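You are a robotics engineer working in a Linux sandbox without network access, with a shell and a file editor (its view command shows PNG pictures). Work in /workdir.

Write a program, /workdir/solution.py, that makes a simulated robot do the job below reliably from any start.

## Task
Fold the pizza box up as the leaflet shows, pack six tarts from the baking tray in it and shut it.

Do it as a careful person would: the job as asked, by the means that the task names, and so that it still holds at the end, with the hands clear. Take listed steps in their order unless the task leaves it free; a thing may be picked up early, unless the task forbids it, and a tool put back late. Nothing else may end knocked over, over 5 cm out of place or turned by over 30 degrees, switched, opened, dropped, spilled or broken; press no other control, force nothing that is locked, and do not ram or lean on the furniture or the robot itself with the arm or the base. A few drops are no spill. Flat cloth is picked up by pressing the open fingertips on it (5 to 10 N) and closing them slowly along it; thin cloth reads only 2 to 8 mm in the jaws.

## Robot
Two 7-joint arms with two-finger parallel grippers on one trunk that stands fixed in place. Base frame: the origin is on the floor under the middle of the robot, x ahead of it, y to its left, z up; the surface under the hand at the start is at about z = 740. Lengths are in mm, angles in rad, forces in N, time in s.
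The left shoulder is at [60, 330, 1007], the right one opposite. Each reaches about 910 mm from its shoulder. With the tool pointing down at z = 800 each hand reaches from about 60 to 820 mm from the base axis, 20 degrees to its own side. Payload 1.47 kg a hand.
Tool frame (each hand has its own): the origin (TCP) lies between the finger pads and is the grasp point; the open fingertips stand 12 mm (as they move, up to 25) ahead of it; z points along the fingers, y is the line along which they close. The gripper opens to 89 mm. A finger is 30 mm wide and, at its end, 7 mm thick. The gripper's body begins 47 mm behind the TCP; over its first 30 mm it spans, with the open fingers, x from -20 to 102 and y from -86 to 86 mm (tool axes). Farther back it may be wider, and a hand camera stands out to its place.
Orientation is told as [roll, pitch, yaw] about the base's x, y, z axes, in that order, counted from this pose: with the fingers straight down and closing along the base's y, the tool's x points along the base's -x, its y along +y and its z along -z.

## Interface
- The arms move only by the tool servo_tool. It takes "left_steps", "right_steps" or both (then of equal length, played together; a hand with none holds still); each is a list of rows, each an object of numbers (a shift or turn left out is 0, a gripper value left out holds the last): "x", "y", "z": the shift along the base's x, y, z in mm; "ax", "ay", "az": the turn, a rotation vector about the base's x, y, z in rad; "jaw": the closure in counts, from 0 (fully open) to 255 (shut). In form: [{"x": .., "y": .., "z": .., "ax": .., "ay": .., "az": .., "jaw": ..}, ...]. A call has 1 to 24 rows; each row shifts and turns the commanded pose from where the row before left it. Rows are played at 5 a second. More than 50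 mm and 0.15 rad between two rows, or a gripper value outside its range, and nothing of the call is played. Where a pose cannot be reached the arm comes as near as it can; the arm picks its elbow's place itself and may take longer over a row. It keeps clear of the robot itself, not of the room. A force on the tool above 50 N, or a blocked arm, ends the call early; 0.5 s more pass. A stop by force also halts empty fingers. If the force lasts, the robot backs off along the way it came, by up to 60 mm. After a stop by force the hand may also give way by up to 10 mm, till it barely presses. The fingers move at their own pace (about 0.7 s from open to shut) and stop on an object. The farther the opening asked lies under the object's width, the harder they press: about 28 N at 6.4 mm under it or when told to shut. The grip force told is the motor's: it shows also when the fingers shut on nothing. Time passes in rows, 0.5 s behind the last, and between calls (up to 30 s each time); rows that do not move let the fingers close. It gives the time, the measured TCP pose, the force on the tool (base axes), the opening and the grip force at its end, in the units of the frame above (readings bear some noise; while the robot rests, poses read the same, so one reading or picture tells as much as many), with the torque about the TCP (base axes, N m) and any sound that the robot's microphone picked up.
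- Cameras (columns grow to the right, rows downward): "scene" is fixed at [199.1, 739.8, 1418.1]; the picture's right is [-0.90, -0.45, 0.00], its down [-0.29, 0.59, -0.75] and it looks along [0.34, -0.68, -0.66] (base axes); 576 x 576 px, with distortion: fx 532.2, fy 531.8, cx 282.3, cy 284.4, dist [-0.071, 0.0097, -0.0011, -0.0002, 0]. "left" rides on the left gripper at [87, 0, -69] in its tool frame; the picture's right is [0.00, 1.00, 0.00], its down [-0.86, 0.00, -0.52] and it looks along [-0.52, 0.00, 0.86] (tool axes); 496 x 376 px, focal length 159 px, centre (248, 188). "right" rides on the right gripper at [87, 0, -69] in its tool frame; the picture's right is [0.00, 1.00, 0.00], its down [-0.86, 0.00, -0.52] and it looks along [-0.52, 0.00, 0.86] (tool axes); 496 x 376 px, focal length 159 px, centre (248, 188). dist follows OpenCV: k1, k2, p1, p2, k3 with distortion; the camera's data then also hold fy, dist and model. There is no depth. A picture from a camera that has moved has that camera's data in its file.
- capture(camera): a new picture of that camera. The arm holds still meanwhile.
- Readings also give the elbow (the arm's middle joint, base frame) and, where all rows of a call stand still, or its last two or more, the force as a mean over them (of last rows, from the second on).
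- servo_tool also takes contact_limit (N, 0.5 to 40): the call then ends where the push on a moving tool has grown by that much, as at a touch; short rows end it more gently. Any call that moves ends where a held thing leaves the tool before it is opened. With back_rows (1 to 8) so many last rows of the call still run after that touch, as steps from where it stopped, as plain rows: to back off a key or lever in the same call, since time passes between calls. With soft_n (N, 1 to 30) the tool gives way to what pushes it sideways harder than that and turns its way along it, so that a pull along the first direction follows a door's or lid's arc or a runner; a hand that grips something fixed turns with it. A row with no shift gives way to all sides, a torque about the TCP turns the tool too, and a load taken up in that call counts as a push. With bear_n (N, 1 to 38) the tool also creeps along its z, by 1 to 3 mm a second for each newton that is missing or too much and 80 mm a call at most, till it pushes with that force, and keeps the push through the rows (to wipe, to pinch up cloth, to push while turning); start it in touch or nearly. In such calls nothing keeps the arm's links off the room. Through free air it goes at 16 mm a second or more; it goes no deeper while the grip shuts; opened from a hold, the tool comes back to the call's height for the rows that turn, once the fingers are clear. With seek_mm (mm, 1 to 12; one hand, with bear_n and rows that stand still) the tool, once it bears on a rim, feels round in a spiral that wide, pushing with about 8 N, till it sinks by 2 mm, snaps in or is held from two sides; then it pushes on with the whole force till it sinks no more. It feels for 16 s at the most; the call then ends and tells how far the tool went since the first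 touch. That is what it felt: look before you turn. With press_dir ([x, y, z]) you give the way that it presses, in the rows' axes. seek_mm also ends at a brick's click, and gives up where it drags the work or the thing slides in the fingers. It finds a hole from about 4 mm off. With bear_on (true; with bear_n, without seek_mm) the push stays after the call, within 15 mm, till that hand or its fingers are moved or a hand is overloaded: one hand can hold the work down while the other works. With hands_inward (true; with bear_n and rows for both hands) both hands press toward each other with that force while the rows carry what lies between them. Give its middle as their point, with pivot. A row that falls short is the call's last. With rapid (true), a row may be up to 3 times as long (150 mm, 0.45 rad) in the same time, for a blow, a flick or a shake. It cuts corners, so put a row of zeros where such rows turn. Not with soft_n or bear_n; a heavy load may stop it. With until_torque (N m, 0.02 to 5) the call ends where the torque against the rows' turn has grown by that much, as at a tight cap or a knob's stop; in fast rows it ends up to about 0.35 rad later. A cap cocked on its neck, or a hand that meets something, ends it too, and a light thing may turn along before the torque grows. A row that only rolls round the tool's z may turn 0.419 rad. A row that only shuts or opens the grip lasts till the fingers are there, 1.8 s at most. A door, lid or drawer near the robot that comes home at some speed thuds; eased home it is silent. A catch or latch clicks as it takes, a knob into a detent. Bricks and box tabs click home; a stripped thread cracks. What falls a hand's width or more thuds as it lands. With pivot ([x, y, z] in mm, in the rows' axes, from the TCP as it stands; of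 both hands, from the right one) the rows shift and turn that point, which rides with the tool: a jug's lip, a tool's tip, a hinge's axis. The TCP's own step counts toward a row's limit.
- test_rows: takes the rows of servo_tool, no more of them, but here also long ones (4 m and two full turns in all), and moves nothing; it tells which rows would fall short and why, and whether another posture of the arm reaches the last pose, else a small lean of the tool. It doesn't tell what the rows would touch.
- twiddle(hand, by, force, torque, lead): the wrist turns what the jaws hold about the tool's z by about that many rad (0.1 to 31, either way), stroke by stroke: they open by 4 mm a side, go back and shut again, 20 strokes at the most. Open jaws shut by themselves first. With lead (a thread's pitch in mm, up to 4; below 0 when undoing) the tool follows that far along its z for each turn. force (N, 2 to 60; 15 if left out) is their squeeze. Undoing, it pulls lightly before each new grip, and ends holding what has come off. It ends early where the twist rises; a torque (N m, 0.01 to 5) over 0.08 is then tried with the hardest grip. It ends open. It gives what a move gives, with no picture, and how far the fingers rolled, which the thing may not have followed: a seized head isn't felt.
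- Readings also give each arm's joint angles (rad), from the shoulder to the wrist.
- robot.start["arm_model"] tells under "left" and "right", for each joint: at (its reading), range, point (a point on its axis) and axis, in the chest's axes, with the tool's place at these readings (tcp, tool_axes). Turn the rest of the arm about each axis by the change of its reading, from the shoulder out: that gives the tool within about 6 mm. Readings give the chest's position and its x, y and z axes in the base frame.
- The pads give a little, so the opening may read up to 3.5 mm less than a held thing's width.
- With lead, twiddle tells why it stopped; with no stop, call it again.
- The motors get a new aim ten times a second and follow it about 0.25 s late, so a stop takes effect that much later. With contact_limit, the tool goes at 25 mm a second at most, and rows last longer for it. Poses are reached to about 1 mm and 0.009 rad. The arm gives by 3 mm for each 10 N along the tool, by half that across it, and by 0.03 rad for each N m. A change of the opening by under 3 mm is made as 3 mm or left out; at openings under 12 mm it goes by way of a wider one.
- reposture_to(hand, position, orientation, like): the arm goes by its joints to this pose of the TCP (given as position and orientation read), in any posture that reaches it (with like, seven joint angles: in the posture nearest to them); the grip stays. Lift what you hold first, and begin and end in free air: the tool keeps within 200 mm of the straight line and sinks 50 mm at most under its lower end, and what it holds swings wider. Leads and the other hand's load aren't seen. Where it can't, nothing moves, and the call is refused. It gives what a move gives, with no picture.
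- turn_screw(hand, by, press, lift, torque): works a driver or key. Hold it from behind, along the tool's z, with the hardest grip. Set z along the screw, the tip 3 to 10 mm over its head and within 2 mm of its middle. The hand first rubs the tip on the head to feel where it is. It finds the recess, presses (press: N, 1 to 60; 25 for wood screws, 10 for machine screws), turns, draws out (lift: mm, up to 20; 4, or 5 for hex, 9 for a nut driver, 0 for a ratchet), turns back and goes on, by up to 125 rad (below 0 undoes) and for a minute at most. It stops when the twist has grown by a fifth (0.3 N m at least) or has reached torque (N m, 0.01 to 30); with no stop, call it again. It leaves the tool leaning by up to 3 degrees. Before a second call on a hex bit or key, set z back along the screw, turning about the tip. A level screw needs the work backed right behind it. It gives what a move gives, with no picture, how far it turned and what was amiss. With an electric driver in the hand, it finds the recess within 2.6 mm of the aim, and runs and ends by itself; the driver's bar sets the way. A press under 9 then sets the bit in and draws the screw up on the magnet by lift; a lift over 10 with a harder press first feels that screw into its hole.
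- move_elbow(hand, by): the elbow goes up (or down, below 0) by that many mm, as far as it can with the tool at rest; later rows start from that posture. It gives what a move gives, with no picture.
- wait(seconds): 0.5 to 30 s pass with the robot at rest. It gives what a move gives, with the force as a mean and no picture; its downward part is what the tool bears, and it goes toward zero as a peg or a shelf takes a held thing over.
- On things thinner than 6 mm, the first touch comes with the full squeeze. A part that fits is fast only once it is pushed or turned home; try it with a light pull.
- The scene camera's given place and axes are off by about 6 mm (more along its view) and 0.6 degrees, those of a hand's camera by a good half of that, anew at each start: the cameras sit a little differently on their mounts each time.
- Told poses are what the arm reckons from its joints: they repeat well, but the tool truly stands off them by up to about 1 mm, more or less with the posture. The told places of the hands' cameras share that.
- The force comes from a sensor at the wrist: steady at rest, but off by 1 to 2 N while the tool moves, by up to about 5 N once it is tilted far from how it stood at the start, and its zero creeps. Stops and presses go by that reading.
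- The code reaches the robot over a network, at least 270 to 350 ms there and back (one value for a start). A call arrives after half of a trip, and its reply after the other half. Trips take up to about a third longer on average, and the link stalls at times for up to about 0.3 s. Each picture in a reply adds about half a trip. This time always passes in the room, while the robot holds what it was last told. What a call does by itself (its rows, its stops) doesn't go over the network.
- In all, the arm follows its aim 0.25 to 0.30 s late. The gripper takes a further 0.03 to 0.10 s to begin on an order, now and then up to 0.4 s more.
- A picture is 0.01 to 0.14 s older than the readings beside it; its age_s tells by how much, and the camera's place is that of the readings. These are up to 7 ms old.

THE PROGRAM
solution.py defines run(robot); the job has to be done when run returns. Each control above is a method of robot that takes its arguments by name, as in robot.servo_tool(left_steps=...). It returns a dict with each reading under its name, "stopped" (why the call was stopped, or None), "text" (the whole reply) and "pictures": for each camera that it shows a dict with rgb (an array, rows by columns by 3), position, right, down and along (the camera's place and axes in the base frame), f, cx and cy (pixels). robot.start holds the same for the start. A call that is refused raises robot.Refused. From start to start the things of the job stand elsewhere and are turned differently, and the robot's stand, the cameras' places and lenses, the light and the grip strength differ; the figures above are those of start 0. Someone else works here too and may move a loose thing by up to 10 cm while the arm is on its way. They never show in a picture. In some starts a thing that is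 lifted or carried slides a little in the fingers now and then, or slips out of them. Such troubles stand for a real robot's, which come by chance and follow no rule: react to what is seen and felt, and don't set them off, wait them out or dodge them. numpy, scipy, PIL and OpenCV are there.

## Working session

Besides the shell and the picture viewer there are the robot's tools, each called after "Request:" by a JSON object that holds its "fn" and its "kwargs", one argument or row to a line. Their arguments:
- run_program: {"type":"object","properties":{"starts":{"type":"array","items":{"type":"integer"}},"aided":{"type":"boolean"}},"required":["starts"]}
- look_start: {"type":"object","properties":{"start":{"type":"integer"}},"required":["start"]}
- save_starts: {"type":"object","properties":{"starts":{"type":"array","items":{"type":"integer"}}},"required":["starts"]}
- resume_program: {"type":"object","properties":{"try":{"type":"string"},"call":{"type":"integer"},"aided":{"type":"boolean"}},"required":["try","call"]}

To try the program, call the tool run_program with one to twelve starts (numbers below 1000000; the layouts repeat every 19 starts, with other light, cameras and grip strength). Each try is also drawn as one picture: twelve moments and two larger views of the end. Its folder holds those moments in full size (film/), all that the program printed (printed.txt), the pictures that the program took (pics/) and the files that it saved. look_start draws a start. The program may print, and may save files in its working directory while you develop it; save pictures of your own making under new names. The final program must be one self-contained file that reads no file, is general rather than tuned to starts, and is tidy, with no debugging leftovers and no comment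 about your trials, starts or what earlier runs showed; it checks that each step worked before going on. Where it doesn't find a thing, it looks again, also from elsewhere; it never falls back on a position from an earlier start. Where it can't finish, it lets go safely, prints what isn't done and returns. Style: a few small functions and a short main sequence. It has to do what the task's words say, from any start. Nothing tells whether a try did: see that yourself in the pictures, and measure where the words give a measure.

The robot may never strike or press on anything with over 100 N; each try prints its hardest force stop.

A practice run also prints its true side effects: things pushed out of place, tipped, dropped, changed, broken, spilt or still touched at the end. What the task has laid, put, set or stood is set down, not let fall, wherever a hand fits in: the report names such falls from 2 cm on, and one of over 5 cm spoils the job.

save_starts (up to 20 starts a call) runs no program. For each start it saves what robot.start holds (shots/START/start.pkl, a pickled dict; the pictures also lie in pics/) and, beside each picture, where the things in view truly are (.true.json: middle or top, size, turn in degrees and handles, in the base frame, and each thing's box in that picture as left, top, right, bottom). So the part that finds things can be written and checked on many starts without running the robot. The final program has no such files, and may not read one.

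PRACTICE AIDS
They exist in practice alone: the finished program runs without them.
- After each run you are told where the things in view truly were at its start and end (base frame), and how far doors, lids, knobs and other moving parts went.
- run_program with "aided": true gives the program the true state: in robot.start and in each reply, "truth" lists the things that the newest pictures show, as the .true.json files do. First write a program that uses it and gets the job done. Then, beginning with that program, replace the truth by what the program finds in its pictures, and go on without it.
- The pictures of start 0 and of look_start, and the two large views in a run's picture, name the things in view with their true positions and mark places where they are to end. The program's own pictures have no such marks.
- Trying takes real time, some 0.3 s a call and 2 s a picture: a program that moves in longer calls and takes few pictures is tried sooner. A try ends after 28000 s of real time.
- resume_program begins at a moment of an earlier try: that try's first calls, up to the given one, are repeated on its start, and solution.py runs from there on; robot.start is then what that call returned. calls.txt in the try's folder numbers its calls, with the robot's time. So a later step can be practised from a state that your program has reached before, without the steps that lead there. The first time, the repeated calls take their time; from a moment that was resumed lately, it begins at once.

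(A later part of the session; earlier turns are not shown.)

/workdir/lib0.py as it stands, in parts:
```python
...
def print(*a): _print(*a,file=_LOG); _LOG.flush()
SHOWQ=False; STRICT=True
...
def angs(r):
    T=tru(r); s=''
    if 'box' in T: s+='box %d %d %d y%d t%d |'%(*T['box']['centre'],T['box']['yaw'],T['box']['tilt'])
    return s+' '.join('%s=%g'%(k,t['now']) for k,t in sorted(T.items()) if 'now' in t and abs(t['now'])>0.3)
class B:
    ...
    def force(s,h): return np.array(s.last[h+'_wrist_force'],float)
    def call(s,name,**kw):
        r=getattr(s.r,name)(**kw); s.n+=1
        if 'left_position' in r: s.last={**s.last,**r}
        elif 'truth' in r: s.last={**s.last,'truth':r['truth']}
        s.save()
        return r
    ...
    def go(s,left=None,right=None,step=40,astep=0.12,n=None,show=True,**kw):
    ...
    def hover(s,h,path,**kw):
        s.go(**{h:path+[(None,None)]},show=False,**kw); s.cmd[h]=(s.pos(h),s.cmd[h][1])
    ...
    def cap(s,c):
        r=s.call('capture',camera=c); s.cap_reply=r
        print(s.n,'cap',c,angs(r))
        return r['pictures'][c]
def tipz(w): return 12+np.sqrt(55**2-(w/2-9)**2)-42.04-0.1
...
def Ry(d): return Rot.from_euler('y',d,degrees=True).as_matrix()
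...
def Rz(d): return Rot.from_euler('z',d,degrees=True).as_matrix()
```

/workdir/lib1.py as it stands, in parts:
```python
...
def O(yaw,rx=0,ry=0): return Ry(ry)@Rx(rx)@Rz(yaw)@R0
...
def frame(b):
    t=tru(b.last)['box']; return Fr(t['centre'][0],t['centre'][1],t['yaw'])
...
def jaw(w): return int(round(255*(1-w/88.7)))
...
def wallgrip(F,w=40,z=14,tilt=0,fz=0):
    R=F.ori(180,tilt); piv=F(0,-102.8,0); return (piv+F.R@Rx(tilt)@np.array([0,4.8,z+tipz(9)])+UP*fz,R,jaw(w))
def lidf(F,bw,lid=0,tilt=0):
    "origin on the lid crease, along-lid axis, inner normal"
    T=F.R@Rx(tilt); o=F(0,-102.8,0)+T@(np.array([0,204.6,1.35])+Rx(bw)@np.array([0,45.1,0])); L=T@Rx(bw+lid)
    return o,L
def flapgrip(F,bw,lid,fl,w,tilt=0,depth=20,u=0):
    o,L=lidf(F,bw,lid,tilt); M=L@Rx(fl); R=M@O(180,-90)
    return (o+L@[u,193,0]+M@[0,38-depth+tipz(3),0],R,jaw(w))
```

View /workdir/tmp/a.png

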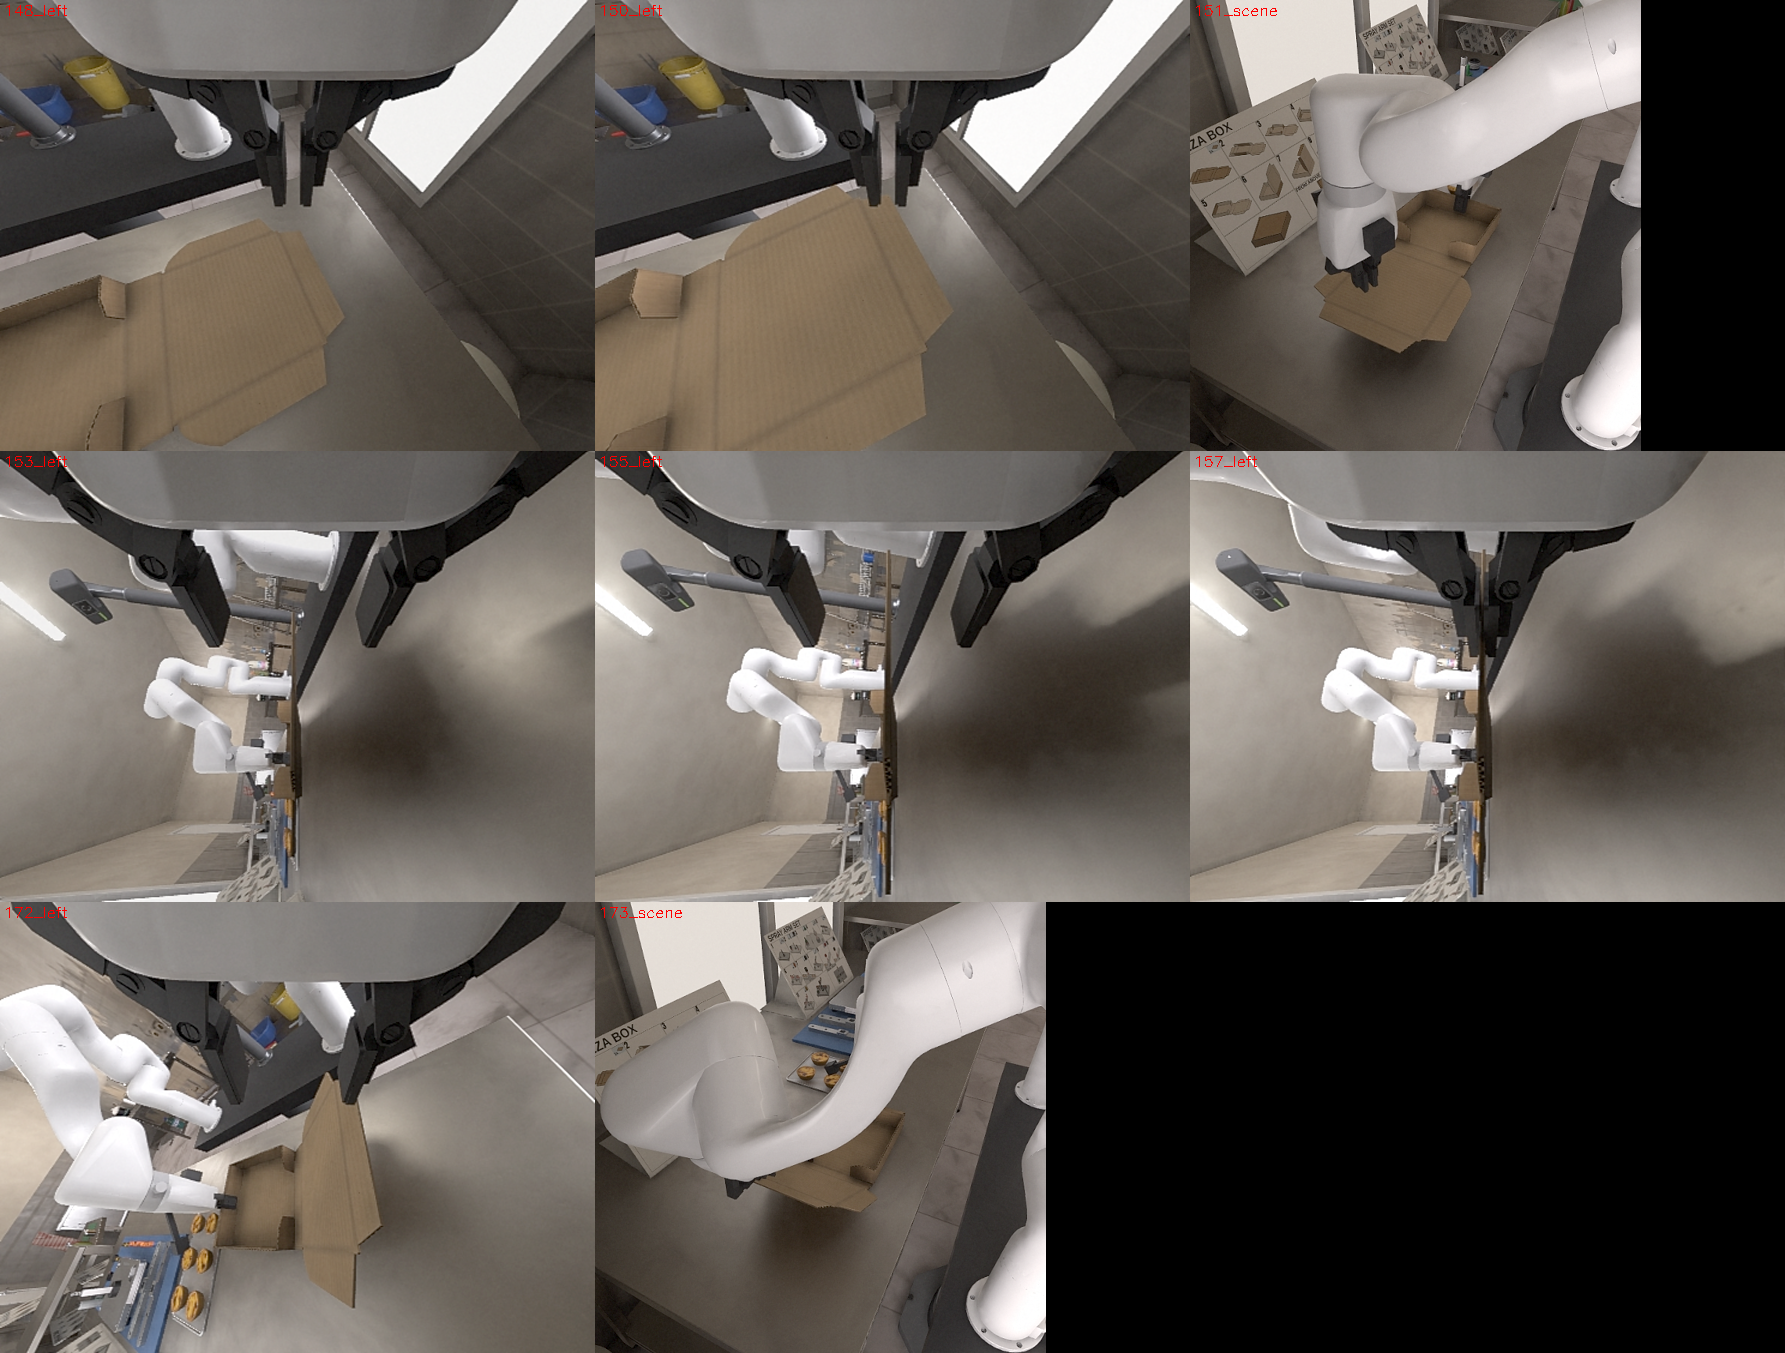

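View /workdir/tmp/leaf.png

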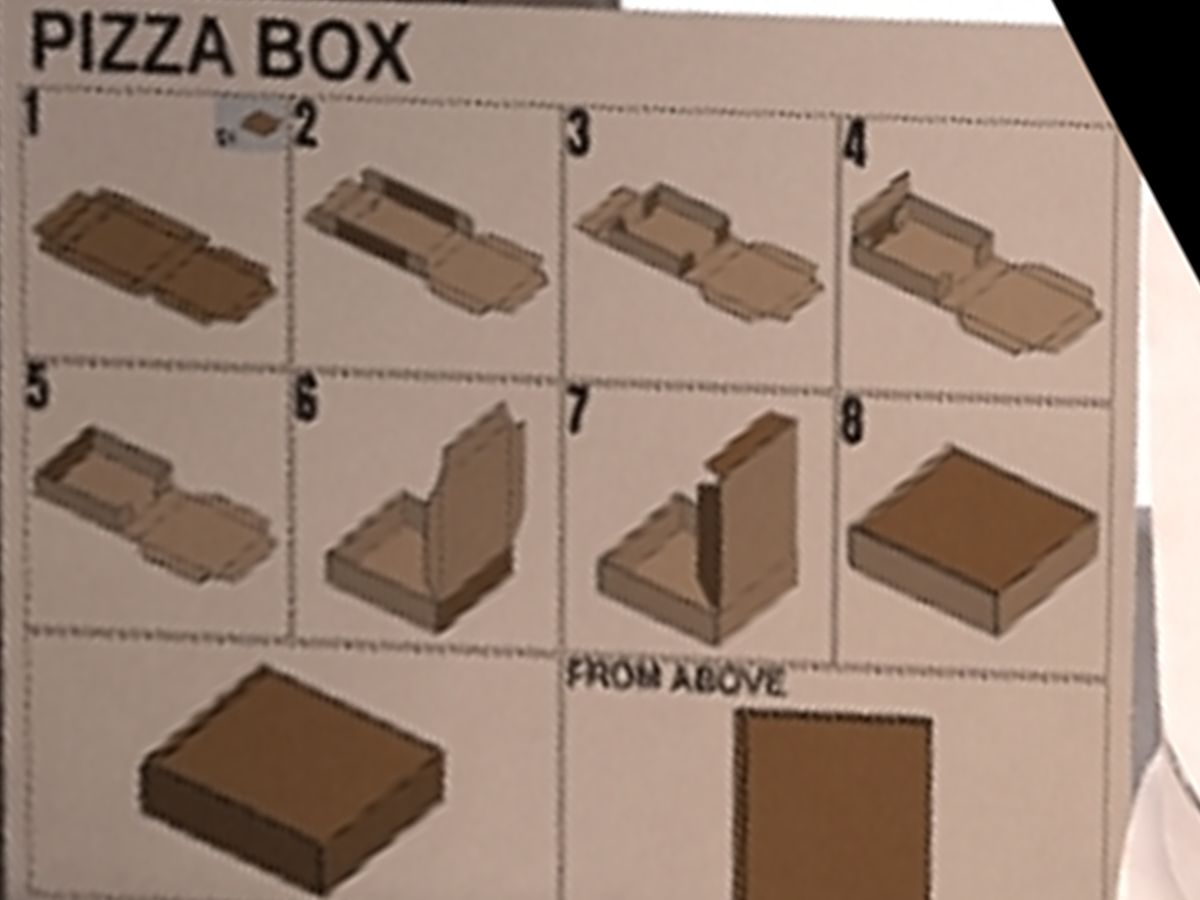

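```bash
cd /workdir && cat >> lib1.py <<'E'
def winggrip(F,bw,lid,su,psi,w,out=0,tau=25,ww=25,vv=303):
    o,L=lidf(F,bw,lid); M=L@Ry(-su*psi); R=M@Rz(-su*tau)@O(180,-90)
    return (o+L@[su*91.4,0,0]+M@[su*ww,vv-146.9,0]-R[:,2]*(tipz(3)+out),R,jaw(w))
E
cat > exp/e21.py <<'E'
def run(robot):
    global SHOWQ; SHOWQ=True
    b=B(robot,(41,136)); F=frame(b); bw,lid=42,4
    for su in (1,-1):
        b.go(left=[winggrip(F,bw,lid,su,0,80,90)]); b.cap('left')
        b.hover('left',[winggrip(F,bw,lid,su,0,80)],step=25)
        b.go(left=[winggrip(F,bw,lid,su,0,0)],n=5)
        for psi in (15,30,50,70,90,105):
            b.go(left=[winggrip(F,bw,lid,su,psi,0)],n=3); print(b.last['left_wrist_torque'],b.force('right'))
        b.cap('left')
        r=b.call('wait',seconds=1); print(angs(r))
        b.go(left=[winggrip(F,bw,lid,su,p,0) for p in (95,85,75,65,55)],n=2)
        b.go(left=[winggrip(F,bw,lid,su,55,35)],n=3)
        b.go(left=[winggrip(F,bw,lid,su,55,35,90)],step=25); b.cap('left')
    b.go(left=[flapgrip(F,bw,lid,0,80,depth=-60)]); b.cap('left')
    b.hover('left',[flapgrip(F,bw,lid,0,80,depth=16)],step=25)
    b.go(left=[flapgrip(F,bw,lid,0,0,depth=16)],n=5)
    for fl in (15,30,50,70,90,105,120):
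        b.go(left=[flapgrip(F,bw,lid,fl,0,depth=16)],n=3); print(b.last['left_wrist_torque'],b.force('right'))
    b.cap('left')
    b.go(left=[flapgrip(F,bw,lid,p,0,depth=16) for p in (110,100,90,80,70,62)],n=2)
    b.go(left=[flapgrip(F,bw,lid,62,35,depth=16)],n=3)
    b.go(left=[flapgrip(F,bw,lid,62,35,depth=-60)],step=25); b.cap('left'); b.cap('scene')
E
cat lib0.py lib1.py exp/e21.py > solution.py
```

```text
(no output)
```

Request:
{"fn": "resume_program", "kwargs": {
  "try": "041_start0",
  "call": 136,
  "aided": true
}}

```text
start 0: the program ran to its end; ended at 385 s after 49 calls; force stops 0; side effects: pizza box front is still touched; pizza box inner is still touched; picture: runs/042_start0/film.png
truly, at the start (base frame, mm): pizza box middle [590.0, 131.0, 741.0], turned 0.0 degrees; tart middle [659.0, -205.0, 754.0], turned 14.0 degrees; pizza box inside top [590.0, 132.0, 743.0], turned 0.0 degrees; tart middle [661.0, -122.0, 754.0], turned -43.0 degrees; tart middle [493.0, -118.0, 754.0], turned 89.0 degrees; tart middle [577.0, -120.0, 754.0], turned -157.0 degrees; tart middle [491.0, -201.0, 754.0], turned 146.0 degrees; tart middle [575.0, -203.0, 754.0], turned -100.0 degrees; pizza box left side middle [471.0, 130.0, 741.0], turned to 0.0 degrees (shut 90.0, open 0.0); baking tray middle [576.0, -162.0, 744.0], turned 89.0 degrees; pizza box left front ear middle [472.0, 3.0, 741.0], turned to -0.0 degrees (shut 90.0, open 0.0); pizza box left back ear middle [471.0, 254.0, 741.0], turned to 0.0 degrees (shut 90.0, open 0.0); rinse arm middle [655.0, -360.0, 762.0], turned 0.0 degrees; wash nozzle middle [545.0, -515.0, 764.0], turned -90.0 degrees; wash arm middle [655.0, -435.0, 764.0], turned 0.0 degrees; pizza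 box front wall middle [591.0, 6.0, 741.0], turned to -0.0 degrees (shut 90.0, open 0.0)
truly, at the end (base frame, mm): pizza box middle [451.0, 65.0, 742.0], turned 0.0 degrees; pizza box inside top [451.0, 66.0, 743.0], turned 0.0 degrees; tart middle [493.0, -118.0, 754.0], turned 89.0 degrees; tart middle [577.0, -120.0, 754.0], turned -157.0 degrees; tart middle [491.0, -201.0, 754.0], turned 146.0 degrees; tart middle [575.0, -203.0, 754.0], turned -100.0 degrees; pizza box wall top middle [451.0, -34.0, 787.0], turned to 90.9 degrees (shut 90.0, open 0.0); pizza box inner wall middle [451.0, -30.0, 765.0], turned to 89.7 degrees (shut 90.0, open 0.0); pizza box front wall middle [451.0, -37.0, 765.0], turned to 89.5 degrees (shut 90.0, open 0.0); pizza box right front ear middle [519.0, -34.0, 765.0], turned to 89.6 degrees (shut 90.0, open 0.0); pizza box lid flap middle [451.0, 351.0, 906.0], turned to 61.2 degrees (shut 90.0, open 0.0); pizza box right side middle [548.0, 65.0, 765.0], turned to 89.3 degrees (shut 90.0, open 0.0); pizza box left side middle [354.0, 65.0, 765.0], turned to 89.3 degrees (shut 90.0, open 0.0); baking tray middle [576.0, -162.0, 744.0], turned 89.0 degrees; pizza box lid middle [451.0, 279.0, 828.0], turned to 4.3 degrees (shut 90.0, open 0.0); pizza box right back ear middle [522.0, 164.0, 764.0], turned to 87.8 degrees (shut 90.0, open 0.0)
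truly, parts that move: pizza box left side turns from 90 (shut) to 0 (open) degrees: 0 at the start, 0 to 89.3 on the way, 89.3 at the end; pizza box left front ear turns from 90 (shut) to 0 (open) degrees: -0 at the start, -0 to -0 on the way, -0 at the end; pizza box left back ear turns from 90 (shut) to 0 (open) degrees: 0 at the start, 0 to 88.2 on the way, 88.1 at the end; pizza box front wall turns from 90 (shut) to 0 (open) degrees: -0 at the start, -0 to 90.4 on the way, 89.5 at the end; pizza box wall top turns from 90 (shut) to 0 (open) degrees: 91.1 at the start, 90.9 to 91.2 on the way, 90.9 at the end; pizza box inner wall turns from 90 (shut) to 0 (open) degrees: 88 at the start, 88 to 89.8 on the way, 89.7 at the end; pizza box back wall turns from 90 (shut) to 0 (open) degrees: 0.2 at the start, 0.1 to 0.2 on the way, 0.2 at the end; pizza box right back ear turns from 90 (shut) to 0 (open) degrees: 87.8 at the start, 87.7 to 87.9 on the way, 87.8 at the end
```

```bash
cd /workdir && ./lg 'LB|RB|LF|RF|WT|IW|LS|RS'; ./mont - 3 1.1
```

```text
/workdir/runs/042_start0
137 l [615.5 379.8 956.9] e [-0.2 -0.9 -1.5] F [-0.2 -0.3 -0.2] w 80.5 q -0.3 1.2 -0.1 0.4 0.7 2.2 -0.3   box 451 65 742 y0 t0 |FL=-0.7 FW=89.5
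138 cap left box 451 65 742 y0 t0 |FL=-0.7 FW=89.5 RW=0.6
140 l [577.7 323.7 899.5] e [ 0.  -0.4 -0.2] F [-0.5 -1.   0.2] w 2.9 q -0.1 0.8 -0.2 1.3 0.7 1.9 -0.6   box 451 65 742 y0 t0 |FL=-0.7 FW=89.6 LID=4.7
141 l [576.9 317.7 905.8] e [ 0.4  0.2 -0.2] F [ 0.6 -1.2 -0.7] w 3.2 q -0.1 0.7 -0.2 1.3 0.6 1.8 -0.8   box 451 65 743 y0 t0 |FL=-0.7 FW=89.8 LID=4.7 RW=14.4
[0.03, -0.04, 0.37] [-0.7  0.7 -0.2]
142 l [573.2 311.8 911.7] e [ 0.2  0.4 -0.2] F [ 0.5 -0.8 -0.9] w 3.2 q -0.0 0.6 -0.2 1.4 0.5 1.7 -1.0   box 451 65 743 y0 t0 |FL=-0.7 FW=89.8 LID=4.9 RW=29.3
[-0.03, 0.01, 0.34] [-0.9  0.7 -0.2]
143 l [565.1 304.8 918. ] e [ 0.   0.2 -0.5] F [ 0.3 -1.5 -0.6] w 3.2 q 0.0 0.4 -0.2 1.6 0.4 1.5 -1.3   box 451 65 743 y0 t0 |FL=-0.7 FW=89.7 LID=5.6 RW=49.7
[-0.12, -0.07, 0.33] [-0.6  1.4  0. ]
144 l [554.4 300.8 922. ] e [-0.1  0.6 -0.7] F [ 0.4 -1.  -0.7] w 3.2 q 0.0 0.3 -0.1 1.8 0.4 1.3 -1.5   box 451 65 743 y0 t0 |FL=-0.7 FW=89.8 LID=5.7 RW=69.8
[-0.03, -0.02, 0.22] [-0.9  1.2  0.2]
145 l [542.3 299.1 924.1] e [-0.1  0.4 -0.1] F [ 0.7 -0.9 -0.9] w 3.2 q 0.0 0.1 -0.1 2.1 0.4 1.0 -1.9   box 451 65 743 y0 t0 |FL=-0.7 FW=89.8 LID=5.5 RW=89.6
[0.02, 0.01, 0.19] [-0.6  0.4 -0.1]
146 l [533.7 300.  923.6] e [0.4 0.4 0.2] F [ 0.4 -1.  -0.7] w 3.2 q 0.0 0.0 -0.1 2.2 0.5 0.9 -2.1   box 451 65 743 y0 t0 |FL=-0.7 FW=89.9 LID=5.3 RW=104.5
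[0.05, 0.01, 0.2] [-0.5  0.4 -0.3]
147 cap left box 451 65 743 y0 t0 |FL=-0.7 FW=89.9 LID=5.3 RW=104.5
box 451 65 743 y0 t0 |FL=-0.7 FW=89.9 LID=5.3 RW=104.6
149 l [563.  303.  919.5] e [ 0.4 -0.3 -0.3] F [-0.3 -0.7 -0.2] w 2.9 q 0.1 0.4 -0.2 1.7 0.4 1.4 -1.3   box 451 65 742 y0 t0 |FL=-0.7 FW=89.9 LID=4.6 RW=55.3
150 l [563.1 303.4 919.8] e [0.5 0.1 0. ] F [ 0.2 -0.2  0.1] w 34.7 q 0.1 0.4 -0.2 1.7 0.4 1.4 -1.3   box 451 65 742 y0 t0 |FL=-0.7 FW=89.5 LID=4.1 RW=55.3
151 l [ 584.4  338.3 1000.1] e [-0.1  0.8  0. ] F [-0.3 -0.1  0.1] w 34.7 q -0.0 0.4 -0.2 1.4 0.4 1.7 -1.3   box 451 65 742 y0 t0 |FL=-0.7 FW=89.5 RW=55.3
152 cap left box 451 65 742 y0 t0 |FL=-0.7 FW=89.5 RW=55.3
153 l [287.  380.8 958.1] e [ 0.7  0.1 -0.3] F [ 0.  -0.6 -0.1] w 80.5 q -0.5 -0.9 -0.5 2.9 0.5 1.3 -0.8   box 451 65 742 y0 t0 |FL=-0.7 FW=89.5 LW=1
154 cap left box 451 65 742 y0 t0 |FL=-0.7 FW=89.5 LW=1
156 l [324.9 324.2 899.7] e [0.6 0.1 0. ] F [ 0.2 -0.3  0.1] w 2.9 q -0.3 -0.8 -0.3 3.0 0.8 1.0 -0.9   box 451 65 742 y0 t0 |FL=-0.6 FW=89.5 LID=4.8
157 l [325.  317.9 905.9] e [-0.5  0.4 -0.1] F [-0.2  0.2  0.3] w 3.2 q -0.3 -0.9 -0.2 3.1 0.8 1.0 -0.5   box 450 65 742 y0 t0 |FL=-0.6 FW=89.6 LID=4.7 LW=13.8
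[0.12, -0.13, -0.11] [ 0.  -0.6 -0.2]
158 l [329.  312.  911.9] e [-0.   0.6 -0. ] F [-0.5  0.4  0. ] w 3.2 q -0.4 -0.9 0.0 3.0 0.8 1.0 -0.1   box 450 65 742 y0 t0 |FL=-0.6 FW=89.6 LID=4.6 LW=28.7
[0.13, -0.12, -0.17] [ 0.5 -0.9 -0.2]
159 l [337.  304.7 918.5] e [0.1 0.1 0. ] F [-1.1  0.9  0.4] w 3.2 q -0.4 -0.9 0.2 2.9 0.8 1.0 0.3   box 451 64 742 y0 t0 |FL=-0.6 FW=89.6 LID=4.6 LW=48.9
[0.17, -0.09, -0.15] [ 1.  -1.2 -0.3]
160 l [347.4 300.4 922.3] e [-0.1  0.2 -0.4] F [-1.   1.3  0.8] w 3.2 q -0.5 -0.7 0.3 2.8 0.7 1.1 0.7   box 451 64 742 y0 t0 |FL=-0.6 FW=89.7 LID=4.3 LW=69.4
[0.24, -0.04, -0.16] [ 0.9 -1.2 -0.1]
161 l [359.4 299.  924. ] e [-0.2  0.3 -0.2] F [-1.   0.7  0.1] w 3.2 q -0.6 -0.6 0.4 2.6 0.6 1.2 1.0   box 451 64 742 y0 t0 |FL=-0.6 FW=89.6 LID=4.2 LW=89.3
[0.15, -0.04, -0.15] [ 0.4 -0.9 -0.3]
162 l [368.6 300.3 923.2] e [-0.1  0.7 -0.2] F [-1.   0.5  0.5] w 3.2 q -0.7 -0.4 0.5 2.5 0.5 1.3 1.3   box 451 64 742 y0 t0 |FL=-0.6 FW=89.6 LID=4 LW=104.3
[0.06, -0.03, -0.14] [ 0.6 -0.7 -0.3]
163 cap left box 451 65 742 y0 t0 |FL=-0.6 FW=89.6 LID=4 LW=104.3
box 451 65 742 y0 t0 |FL=-0.6 FW=89.6 LID=4.1 LW=104.3
165 l [339.4 304.  919.6] e [ 0.   0.7 -0.2] F [0.2 0.  0.4] w 2.9 q -0.4 -0.8 0.2 2.9 0.7 1.0 0.4   box 451 65 742 y0 t0 |FL=-0.6 FW=89.5 LID=4.2 LW=54.8
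166 l [339.4 304.  919.5] e [ 0.   0.7 -0.3] F [ 0.1 -0.2  0.1] w 34.7 q -0.4 -0.8 0.2 2.9 0.7 1.0 0.4   box 451 65 742 y0 t0 |FL=-0.6 FW=89.5 LID=4.2 LW=54.8
167 l [ 316.2  338.3 1000. ] e [-1.3  0.8 -0.1] F [ 0.1 -0.3 -0.2] w 34.7 q -0.6 -0.9 0.1 2.7 0.5 1.4 0.4   box 451 65 742 y0 t0 |FL=-0.6 FW=89.5 LW=54.8
168 cap left box 451 65 742 y0 t0 |FL=-0.6 FW=89.5 LW=54.8
169 l [449.9 420.  997.7] e [-1.1  0.6 -0.7] F [-0.1  0.1 -0.1] w 79.9 q -0.3 0.0 -0.3 2.0 0.6 1.6 -0.7   box 451 65 742 y0 t0 |FL=-0.6 FW=89.5
170 cap left box 451 65 742 y0 t0 |FL=-0.6 FW=89.5
172 l [450.9 367.1 944.7] e [-0.1  0.5  1. ] F [-0.6  3.3  3.4] w 2.9 q -0.3 0.0 -0.2 2.2 0.7 1.4 -0.8   box 451 64 742 y0 t0 |FW=89.7 LID=6.5 LW=54.8
173 l [451.8 357.2 952.1] e [0.8 0.3 1.2] F [-0.1  2.9  3.9] w 3.2 q -0.2 -0.1 -0.1 2.3 0.5 1.2 -0.6   box 451 64 742 y0 t0 |FL=12.7 FW=89.7 LID=7.4 LW=54.8
[-0.03, 0.03, -0.11] [ 0.7 -2.1 -0.2]
174 l [451.6 345.6 956.9] e [0.6 0.  1.6] F [-1.4  3.4  4.6] w 3.2 q -0.2 -0.2 0.0 2.3 0.3 1.1 -0.3   box 451 64 742 y0 t0 |FL=27.4 FW=89.7 LID=8.4 LW=54.8
[-0.03, 0.04, -0.1] [ 0.3 -2.  -0.2]
175 l [451.6 329.7 957.6] e [0.6 0.2 1.1] F [-0.5  2.7  3.6] w 3.2 q -0.2 -0.3 0.2 2.3 -0.1 1.1 0.1   box 451 64 742 y0 t0 |FL=47.8 FW=89.7 LID=9 LW=54.8
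[-0.04, -0.06, -0.09] [ 0.6 -1.3 -0.4]
176 l [451.1 313.8 952.4] e [ 0.1 -0.3  0.4] F [-1.   2.4  3.1] w 3.2 q -0.1 -0.2 0.4 2.3 -0.4 1.2 0.4   box 451 64 742 y0 t0 |FL=68.8 FW=89.7 LID=8.6 LW=54.8
[-0.01, -0.07, -0.06] [ 0.3 -1.5 -0.2]
177 l [451.2 300.  942.6] e [ 0.2 -1.   0. ] F [-0.4  1.6  2.2] w 2.9 q -0.1 0.0 0.5 2.2 -0.7 1.4 0.8   box 451 64 742 y0 t0 |FL=89.1 FW=89.6 LID=8.3 LW=54.8
[0.02, 0.05, 0.06] [ 0.  -1.1 -0.1]
178 l [451.7 292.1 933.1] e [ 0.7 -1.7  0.3] F [-1.1  1.   1.5] w 3.2 q 0.0 0.2 0.6 2.1 -0.9 1.7 1.0   box 451 64 742 y0 t0 |FL=103.6 FW=89.6 LID=8 LW=54.8 RW=55.3
[-0.06, -0.04, -0.07] [ 0.3 -0.3 -0.4]
179 l [451.  288.4 922.1] e [ 0.  -1.   0.5] F [-0.8  0.3  0.5] w 3.2 q 0.1 0.4 0.6 2.0 -1.0 1.9 1.1   box 451 65 742 y0 t0 |FL=117.3 FW=89.6 LID=7.3 LW=54.8 RW=55.3
[-0.09, -0.06, -0.04] [ 0.4  0.3 -0.3]
180 cap left box 451 65 742 y0 t0 |FL=117.3 FW=89.5 LID=7.3 LW=54.8 RW=55.3
181 l [451.3 319.3 955.3] e [ 0.3 -0.8  0.9] F [-0.7  2.6  2.7] w 3.2 q -0.2 -0.2 0.4 2.3 -0.3 1.1 0.3   box 451 64 742 y0 t0 |FL=62.7 FW=89.6 LID=6.6 LW=54.8
182 l [450.8 318.8 954.7] e [-0.2 -1.3  0.3] F [0.3 0.  0. ] w 34.7 q -0.2 -0.2 0.4 2.3 -0.3 1.1 0.3   box 451 65 742 y0 t0 |FL=61.2 FW=89.5 LID=4.4 RW=55.3
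183 l [ 451.1  294.7 1027.5] e [ 0.1 -1.9  0.8] F [-0.1  0.2  0. ] w 34.7 q -0.2 -0.3 0.4 2.1 -0.2 1.3 0.3   box 451 65 742 y0 t0 |FL=61.2 FW=89.5 LID=4.4
184 cap left box 451 65 742 y0 t0 |FL=61.2 FW=89.5 LID=4.3
185 cap scene box 451 65 742 y0 t0 |FL=61.2 FW=89.5 LID=4.3
```

View /workdir/tmp/a.png

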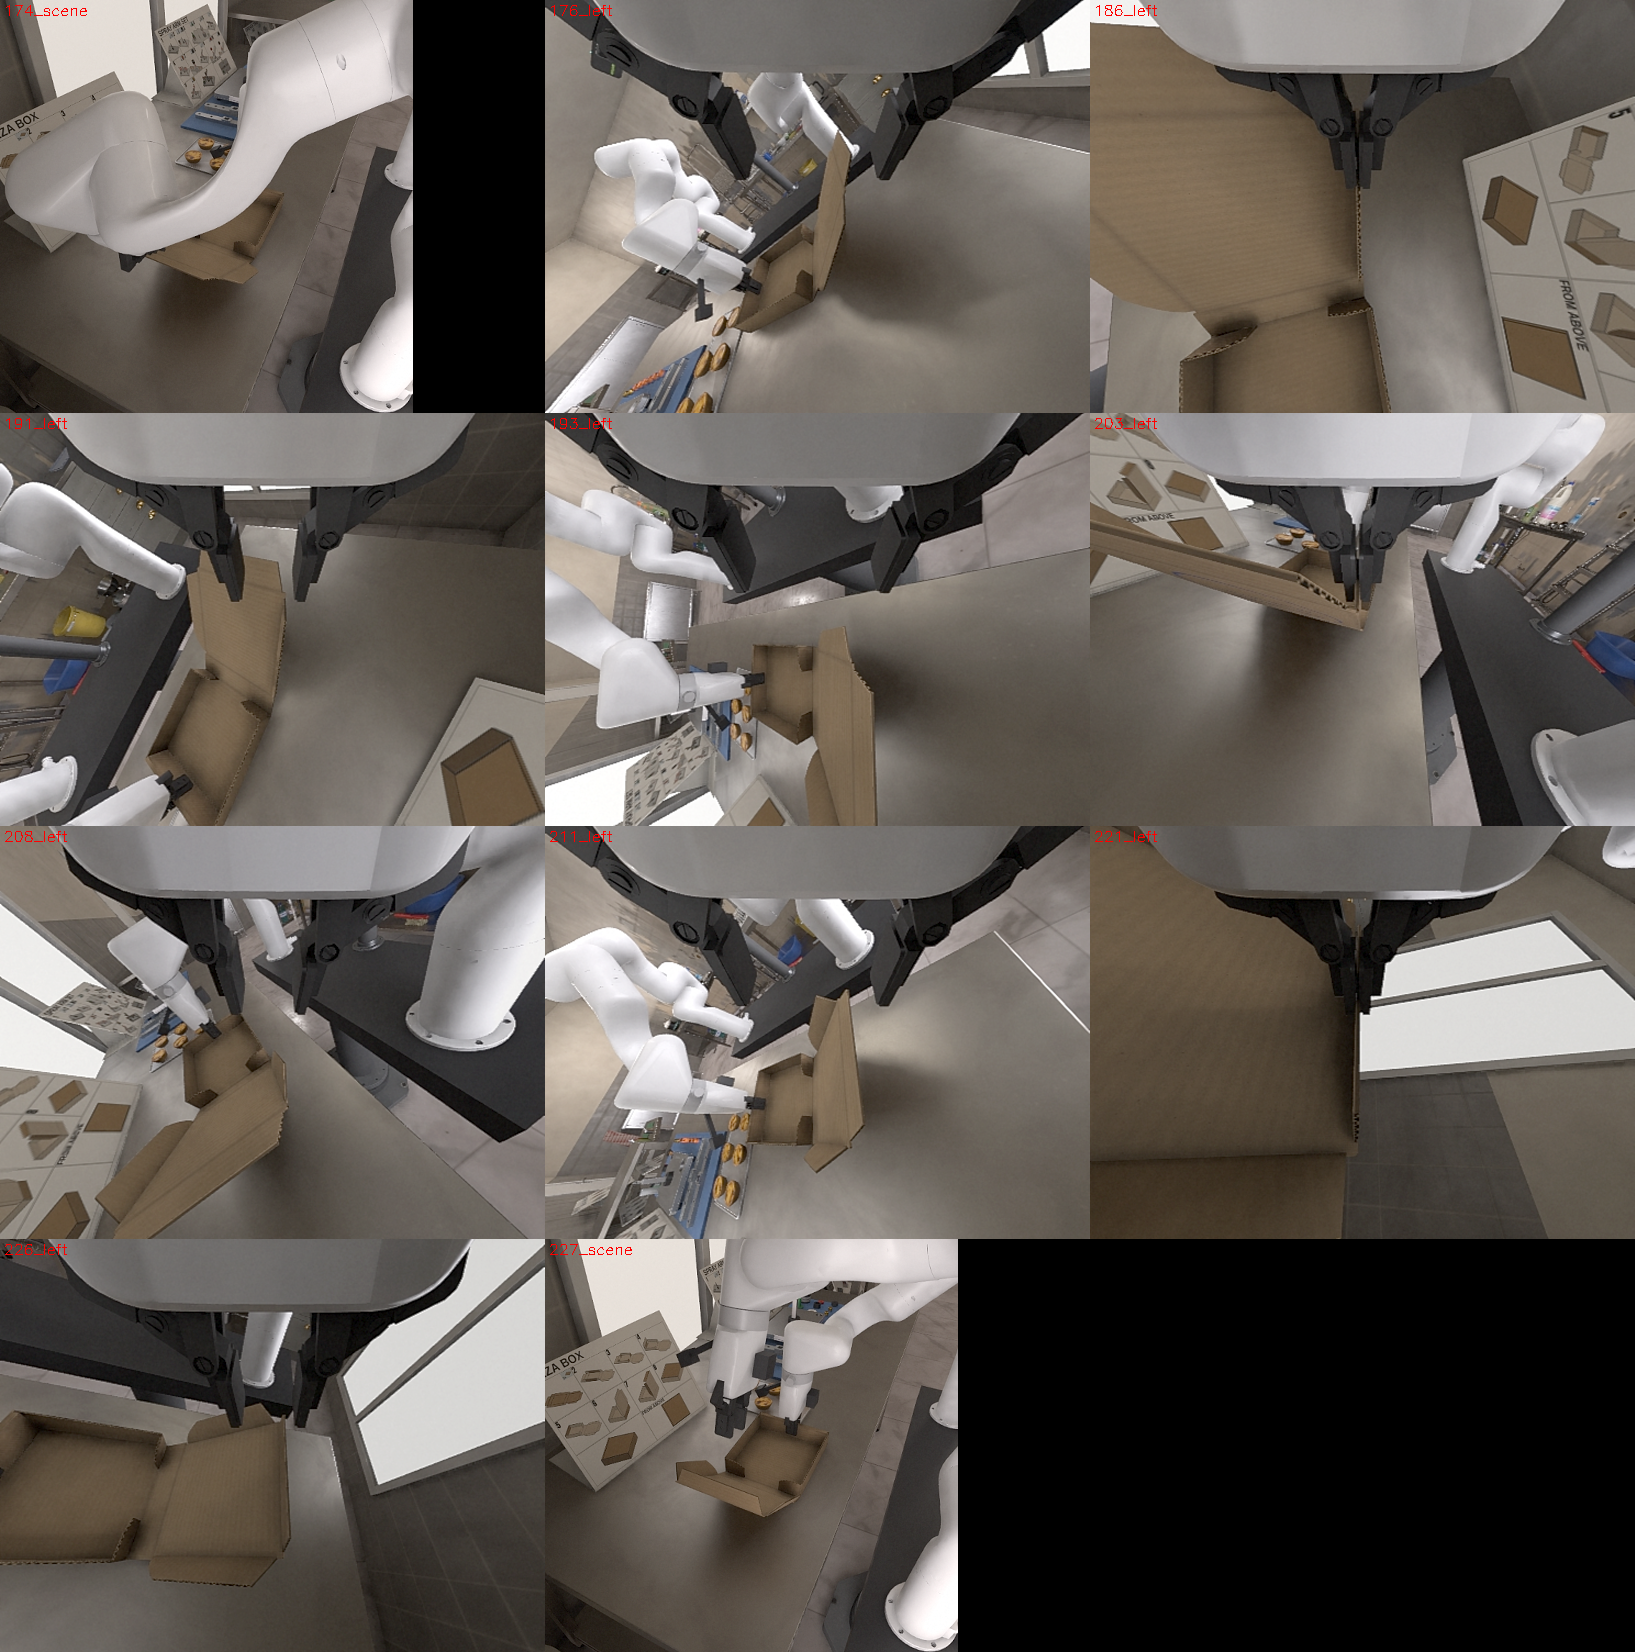

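```bash
cd /workdir && cat > exp/e22.py <<'E'
def run(robot):
    global SHOWQ; SHOWQ=True
    b=B(robot,(42,185)); F=frame(b)
    b.go(right=[wallgrip(F,40)],n=3); b.go(right=[wallgrip(F,40,120)],left=[([350,450,1080],O(150))])
    R=O(180); h='right'
    b.go(right=[([560,-160,900],R,jaw(70))]); b.cap('right')
    print([t for t in b.last['truth'] if 'tart' in t['name'] or 'tray' in t['name']])
    p=np.array([493,-118,748+tipz(52)])
    b.go(right=[(p+[0,0,50],R)]); b.cap('right'); b.hover(h,[(p,R)],step=20); b.cap('right')
    for w in (58,55,52,49,46):
        r=b.go(right=[(p,R,jaw(w))],n=2); print(w,jaw(w),r['right_width'],r['right_gripper_force'])
        if r['right_gripper_force']>1.5: break
    b.cap('right')
    r=b.go(right=[(p+[0,0,80],R)],step=20); print(r['text']); b.cap('right')
    r=b.call('wait',seconds=2); print(r['text'])
    q=F(-55,-35,8+tipz(52))
    b.go(right=[(q+[0,0,80],R)],step=30); b.cap('right'); b.go(right=[(q,R)],step=15); b.cap('right')
    b.go(right=[(q,R,jaw(62))],n=3); b.go(right=[(q+[0,0,100],R)],step=25); b.cap('right')
    print([t for t in b.last['truth'] if 'tart' in t['name']])
E
cat lib0.py lib1.py exp/e22.py > solution.py
```

```text
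(no output)
```

Request:
{"fn": "resume_program", "kwargs": {
  "try": "042_start0",
  "call": 185,
  "aided": true
}}

```text
start 0: the program ran to its end; ended at 418 s after 24 calls; force stops 0; side effects: none; picture: runs/043_start0/film.png
truly, at the start (base frame, mm): pizza box middle [590.0, 131.0, 741.0], turned 0.0 degrees; tart middle [659.0, -205.0, 754.0], turned 14.0 degrees; pizza box inside top [590.0, 132.0, 743.0], turned 0.0 degrees; tart middle [661.0, -122.0, 754.0], turned -43.0 degrees; tart middle [493.0, -118.0, 754.0], turned 89.0 degrees; tart middle [577.0, -120.0, 754.0], turned -157.0 degrees; tart middle [491.0, -201.0, 754.0], turned 146.0 degrees; tart middle [575.0, -203.0, 754.0], turned -100.0 degrees; pizza box left side middle [471.0, 130.0, 741.0], turned to 0.0 degrees (shut 90.0, open 0.0); baking tray middle [576.0, -162.0, 744.0], turned 89.0 degrees; pizza box left front ear middle [472.0, 3.0, 741.0], turned to -0.0 degrees (shut 90.0, open 0.0); pizza box left back ear middle [471.0, 254.0, 741.0], turned to 0.0 degrees (shut 90.0, open 0.0); rinse arm middle [655.0, -360.0, 762.0], turned 0.0 degrees; wash nozzle middle [545.0, -515.0, 764.0], turned -90.0 degrees; wash arm middle [655.0, -435.0, 764.0], turned 0.0 degrees; pizza box front wall middle [591.0, 6.0, 741.0], turned to -0.0 degrees (shut 90.0, open 0.0)
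truly, at the end (base frame, mm): pizza box middle [451.0, 64.0, 741.0], turned 0.0 degrees; tart middle [396.0, 29.0, 753.0], turned 89.0 degrees; pizza box inside top [451.0, 66.0, 743.0], turned 0.0 degrees; tart middle [661.0, -122.0, 754.0], turned -43.0 degrees; tart middle [491.0, -201.0, 754.0], turned 146.0 degrees; tart middle [577.0, -120.0, 754.0], turned -157.0 degrees; tart middle [575.0, -203.0, 754.0], turned -100.0 degrees; tart middle [659.0, -205.0, 754.0], turned 14.0 degrees; pizza box wall top middle [451.0, -34.0, 787.0], turned to 89.7 degrees (shut 90.0, open 0.0); pizza box left side middle [354.0, 65.0, 764.0], turned to 89.3 degrees (shut 90.0, open 0.0); pizza box inner wall middle [451.0, -30.0, 764.0], turned to 89.4 degrees (shut 90.0, open 0.0); pizza box front wall middle [451.0, -37.0, 764.0], turned to 89.4 degrees (shut 90.0, open 0.0); pizza box left back ear middle [380.0, 164.0, 764.0], turned to 88.1 degrees (shut 90.0, open 0.0); pizza box right side middle [548.0, 64.0, 764.0], turned to 89.3 degrees (shut 90.0, open 0.0); pizza box back wall middle [451.0, 185.0, 754.0], turned to 34.5 degrees (shut 90.0, open 0.0); pizza box right back ear middle [522.0, 163.0, 764.0], turned to 87.8 degrees (shut 90.0, open 0.0)
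truly, parts that move: pizza box left side turns from 90 (shut) to 0 (open) degrees: 0 at the start, 0 to 89.3 on the way, 89.3 at the end; pizza box left front ear turns from 90 (shut) to 0 (open) degrees: -0 at the start, -0 to -0 on the way, -0 at the end; pizza box left back ear turns from 90 (shut) to 0 (open) degrees: 0 at the start, 0 to 88.1 on the way, 88.1 at the end; pizza box front wall turns from 90 (shut) to 0 (open) degrees: -0 at the start, -0 to 89.9 on the way, 89.4 at the end; pizza box wall top turns from 90 (shut) to 0 (open) degrees: 91 at the start, 89.7 to 91 on the way, 89.7 at the end; pizza box inner wall turns from 90 (shut) to 0 (open) degrees: 89.6 at the start, 89.4 to 89.8 on the way, 89.4 at the end; pizza box right front ear turns from 90 (shut) to 0 (open) degrees: 89.6 at the start, 89.6 to 89.6 on the way, 89.6 at the end; pizza box lid flap turns from 90 (shut) to 0 (open) degrees: -0.7 at the start, -0.7 to 117.3 on the way, 61.2 at the end
```

```bash
cd /workdir && cat runs/043*/log.txt | sed -E 's/ ?(LB|RB|LF|RF|WT|IW|LS|RS)=[-0-9.]*//g' | cut -c1-900; ./mont - 3 1.1
```

```text
186 r [451.1 -33.6 779. ] e [ 0.1 -0.6  0.3] F [-0.5 -0.2 -0.3] w 40.3 q 1.5 0.6 -0.9 2.1 0.7 0.8 0.2   box 451 64 741 y0 t0 |FL=61.2 FW=89.4
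187 l [ 351.3  449.2 1080.7] e [ 1.3 -0.8  0.7] F [-0.1  0.   0. ] w 34.7 q -0.2 -0.6 -0.2 2.2 -0.1 1.5 -0.8   box 451 64 741 y0 t0 |FL=61.2 FW=89.4
187 r [452.  -33.9 884.8] e [ 1.  -0.9  0.1] F [ 0.  -0.3  0. ] w 40.3 q 1.7 0.4 -1.1 2.1 0.4 1.0 0.3   box 451 64 741 y0 t0 |FL=61.2 FW=89.4
188 r [ 560.3 -159.4  900.2] e [0.3 0.6 0.2] F [ 0.  -0.1 -0.6] w 70.4 q 1.3 0.5 -1.1 1.9 0.5 1.1 -0.0   box 451 64 741 y0 t0 |FL=61.2 FW=89.4
189 cap right box 451 64 741 y0 t0 |FL=61.2 FW=89.4 LW=54.8
[{'name': 'tart', 'centre': [659.0, -205.0, 754.0], 'size': [52.0, 52.0, 20.0], 'yaw': 14.0, 'tilt': 0, 'foot_top_z': [744.0, 763.0]}, {'name': 'tart', 'centre': [661.0, -122.0, 754.0], 'size': [52.0, 52.0, 20.0], 'yaw': -43.0, 'tilt': 0, 'foot_top_z': [744.0, 763.0]}, {'name': 'tart', 'centre': [493.0, -118.0, 754.0], 'size': [52.0, 52.0, 20.0], 'yaw': 89.0, 'tilt': 0, 'foot_top_z': [744.0, 763.0]}, {'name': 'tart', 'centre': [577.0, -120.0, 754.0], 'size': [52.0, 52.0, 20.0], 'yaw': -157.0, 'tilt': 0, 'foot_top_z': [744.0, 763.0]}, {'name': 'tart', 'centre': [491.0, -201.0, 754.0], 'size': [52.0, 52.0, 20.0], 'yaw': 146.0, 'tilt': 0, 'foot_top_z': [744.0, 763.0]}, {'name': 'tart', 'centre': [575.0, -203.0, 754.0], 'size': [52.0, 52.0, 20.0], 'yaw': -100.0, 'tilt': 0, 'foot_top_z': [744.0, 763.0]}, {'name': 'baking tray', 'centre': [576.0, -162.0, 744.0], 'size': [165.0, 260.0, 8.0], 'y
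190 r [ 493.9 -118.6  820.7] e [ 0.9 -0.6  0.5] F [-0.1 -0.2 -0.2] w 70.4 q 1.4 0.5 -1.0 2.1 0.6 0.8 0.1   box 451 64 741 y0 t0 |FL=61.2 FW=89.4
191 cap right box 451 64 741 y0 t0 |FL=61.2 FW=89.4
193 cap right box 451 64 741 y0 t0 |FL=61.2 FW=89.4
194 r [ 493.5 -118.1  770.3] e [ 0.5 -0.1  0.1] F [ 0.1 -0.2  0. ] w 58.3 q 1.3 0.6 -0.9 2.1 0.7 0.7 -0.0   box 451 64 741 y0 t0 |FL=61.2 FW=89.4
58 88 58.3 0.0
195 r [ 493.5 -118.1  770.3] e [ 0.5 -0.1  0.1] F [-0.1 -0.2 -0.1] w 55.6 q 1.3 0.6 -0.9 2.1 0.7 0.7 -0.0   box 451 64 741 y0 t0 |FL=61.2 FW=89.4
55 97 55.6 0.1
196 r [ 493.5 -118.1  770.3] e [ 0.5 -0.1  0.1] F [-0.2 -0.2 -0.2] w 51.7 q 1.3 0.6 -0.9 2.1 0.7 0.7 -0.0   box 451 64 741 y0 t0 |FL=61.2 FW=89.4
52 106 51.7 0.3
197 r [ 493.6 -118.1  770.6] e [ 0.6 -0.1  0.4] F [ 0.  -0.1  1.1] w 49.1 q 1.3 0.6 -0.9 2.1 0.7 0.7 -0.0   box 451 64 741 y0 t0 |FL=61.2 FW=89.4
49 114 49.1 0.9
198 r [ 493.8 -117.8  771.1] e [0.8 0.2 0.9] F [0.  0.  1.1] w 46.1 q 1.3 0.6 -0.9 2.1 0.7 0.7 -0.0   box 451 64 741 y0 t0 |FL=61.2 FW=89.4
46 123 46.1 2.5
199 cap right box 451 64 741 y0 t0 |FL=61.2 FW=89.4
200 r [ 493.5 -117.7  850.6] e [0.5 0.3 0.4] F [ 0.  -0.2 -0.4] w 46.1 q 1.5 0.4 -1.1 2.1 0.5 0.9 0.1   box 451 64 741 y0 t0 |FL=61.2 FW=89.4
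t: 406.4
left_position: [351.3, 448.5, 1080.5]
left_orientation: [0.012, -0.003, 2.616]
left_wrist_force: [0.3, -0.1, 0.1]
left_wrist_torque: [0.01, 0.03, 0.0]
left_width: 34.7
left_gripper_force: 0.0
left_joint angles: [-0.152, -0.555, -0.173, 2.213, -0.086, 1.489, -0.817]
left_elbow: [-51.0, 322.0, 1282.8]
right_position: [493.5, -117.7, 850.6]
right_orientation: [0.0, 0.0, 3.14]
right_wrist_force: [0.0, -0.2, -0.4]
right_wrist_torque: [0.06, 0.02, 0.02]
right_width: 46.1
right_gripper_force: 2.4
right_joint angles: [1.494, 0.417, -1.098, 2.133, 0.489, 0.873, 0.105]
right_elbow: [116.9, -194.0, 1264.9]
right joints allow a turn about the tool's z of: [3.316, -3.316]
chest position: [-0.1, 0.1, 1007.0]
chest axes: [[1.0, 0.0, 0.0], [0.0, 1.0, 0.0], [0.0, 0.0, 1.0]]
201 cap right box 451 64 741 y0 t0 |FL=61.2 FW=89.4
t: 409.6
left_position: [351.2, 448.5, 1080.5]
left_orientation: [0.012, -0.003, 2.616]
left_wrist_force: [0.3, -0.2, 0.3]
left_mean force: [0.3, -0.19, 0.18]
left_wrist_torque: [0.03, 0.03, 0.0]
left_width: 34.7
left_gripper_force: 0.2
left_joint angles: [-0.152, -0.555, -0.173, 2.213, -0.086, 1.489, -0.817]
left_elbow: [-51.0, 322.0, 1282.8]
right_position: [493.6, -118.1, 850.2]
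right_orientation: [0.002, -0.002, 3.14]
right_wrist_force: [-0.2, -0.3, -0.5]
right_mean force: [0.01, -0.25, -0.5]
right_wrist_torque: [0.05, 0.0, 0.01]
right_width: 46.1
right_gripper_force: 2.3
right_joint angles: [1.492, 0.419, -1.096, 2.131, 0.49, 0.874, 0.105]
right_elbow: [117.9, -193.0, 1265.2]
chest position: [-0.1, 0.1, 1007.0]
chest axes: [[1.0, 0.0, 0.0], [0.0, 1.0, 0.0], [0.0, 0.0, 1.0]]
203 r [396.3  30.2 850.8] e [0.3 0.2 0.6] F [-0.5 -0.4 -0.4] w 46.1 q 1.8 0.4 -1.1 2.1 0.5 0.9 0.5   box 451 64 741 y0 t0 |BW=34.5 FW=89.4
204 cap right box 451 64 741 y0 t0 |BW=34.5 FW=89.4
205 r [397.   30.2 770.8] e [1.  0.2 0.6] F [-0.1 -0.1 -0.4] w 46.1 q 1.7 0.6 -0.9 2.1 0.7 0.7 0.3   box 451 64 741 y0 t0 |BW=34.5 FW=89.4
206 cap right box 451 64 741 y0 t0 |BW=34.5 FW=89.4
207 r [395.9  29.7 770.6] e [-0.1 -0.3  0.4] F [ 0.  -0.2  0. ] w 61.6 q 1.7 0.6 -0.9 2.1 0.7 0.7 0.3   box 451 64 741 y0 t0 |BW=34.5 FW=89.4
208 r [395.8  29.4 870.6] e [-0.2 -0.6  0.4] F [-0.1 -0.2 -0.1] w 61.6 q 1.9 0.4 -1.1 2.1 0.5 0.9 0.5   box 451 64 741 y0 t0 |BW=34.5 FW=89.4
209 cap right box 451 64 741 y0 t0 |BW=34.5 FW=89.4
[{'name': 'tart', 'centre': [396.0, 29.0, 753.0], 'size': [52.0, 52.0, 20.0], 'yaw': 89.0, 'tilt': 0, 'foot_top_z': [743.0, 762.0]}, {'name': 'tart', 'centre': [661.0, -122.0, 754.0], 'size': [52.0, 52.0, 20.0], 'yaw': -43.0, 'tilt': 0, 'foot_top_z': [744.0, 763.0]}, {'name': 'tart', 'centre': [491.0, -201.0, 754.0], 'size': [52.0, 52.0, 20.0], 'yaw': 146.0, 'tilt': 0, 'foot_top_z': [744.0, 763.0]}, {'name': 'tart', 'centre': [577.0, -120.0, 754.0], 'size': [52.0, 52.0, 20.0], 'yaw': -157.0, 'tilt': 0, 'foot_top_z': [744.0, 763.0]}, {'name': 'tart', 'centre': [575.0, -203.0, 754.0], 'size': [52.0, 52.0, 20.0], 'yaw': -100.0, 'tilt': 0, 'foot_top_z': [744.0, 763.0]}, {'name':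 'tart', 'centre': [659.0, -205.0, 754.0], 'size': [52.0, 52.0, 20.0], 'yaw': 14.0, 'tilt': 0, 'foot_top_z': [744.0, 763.0]}]
```

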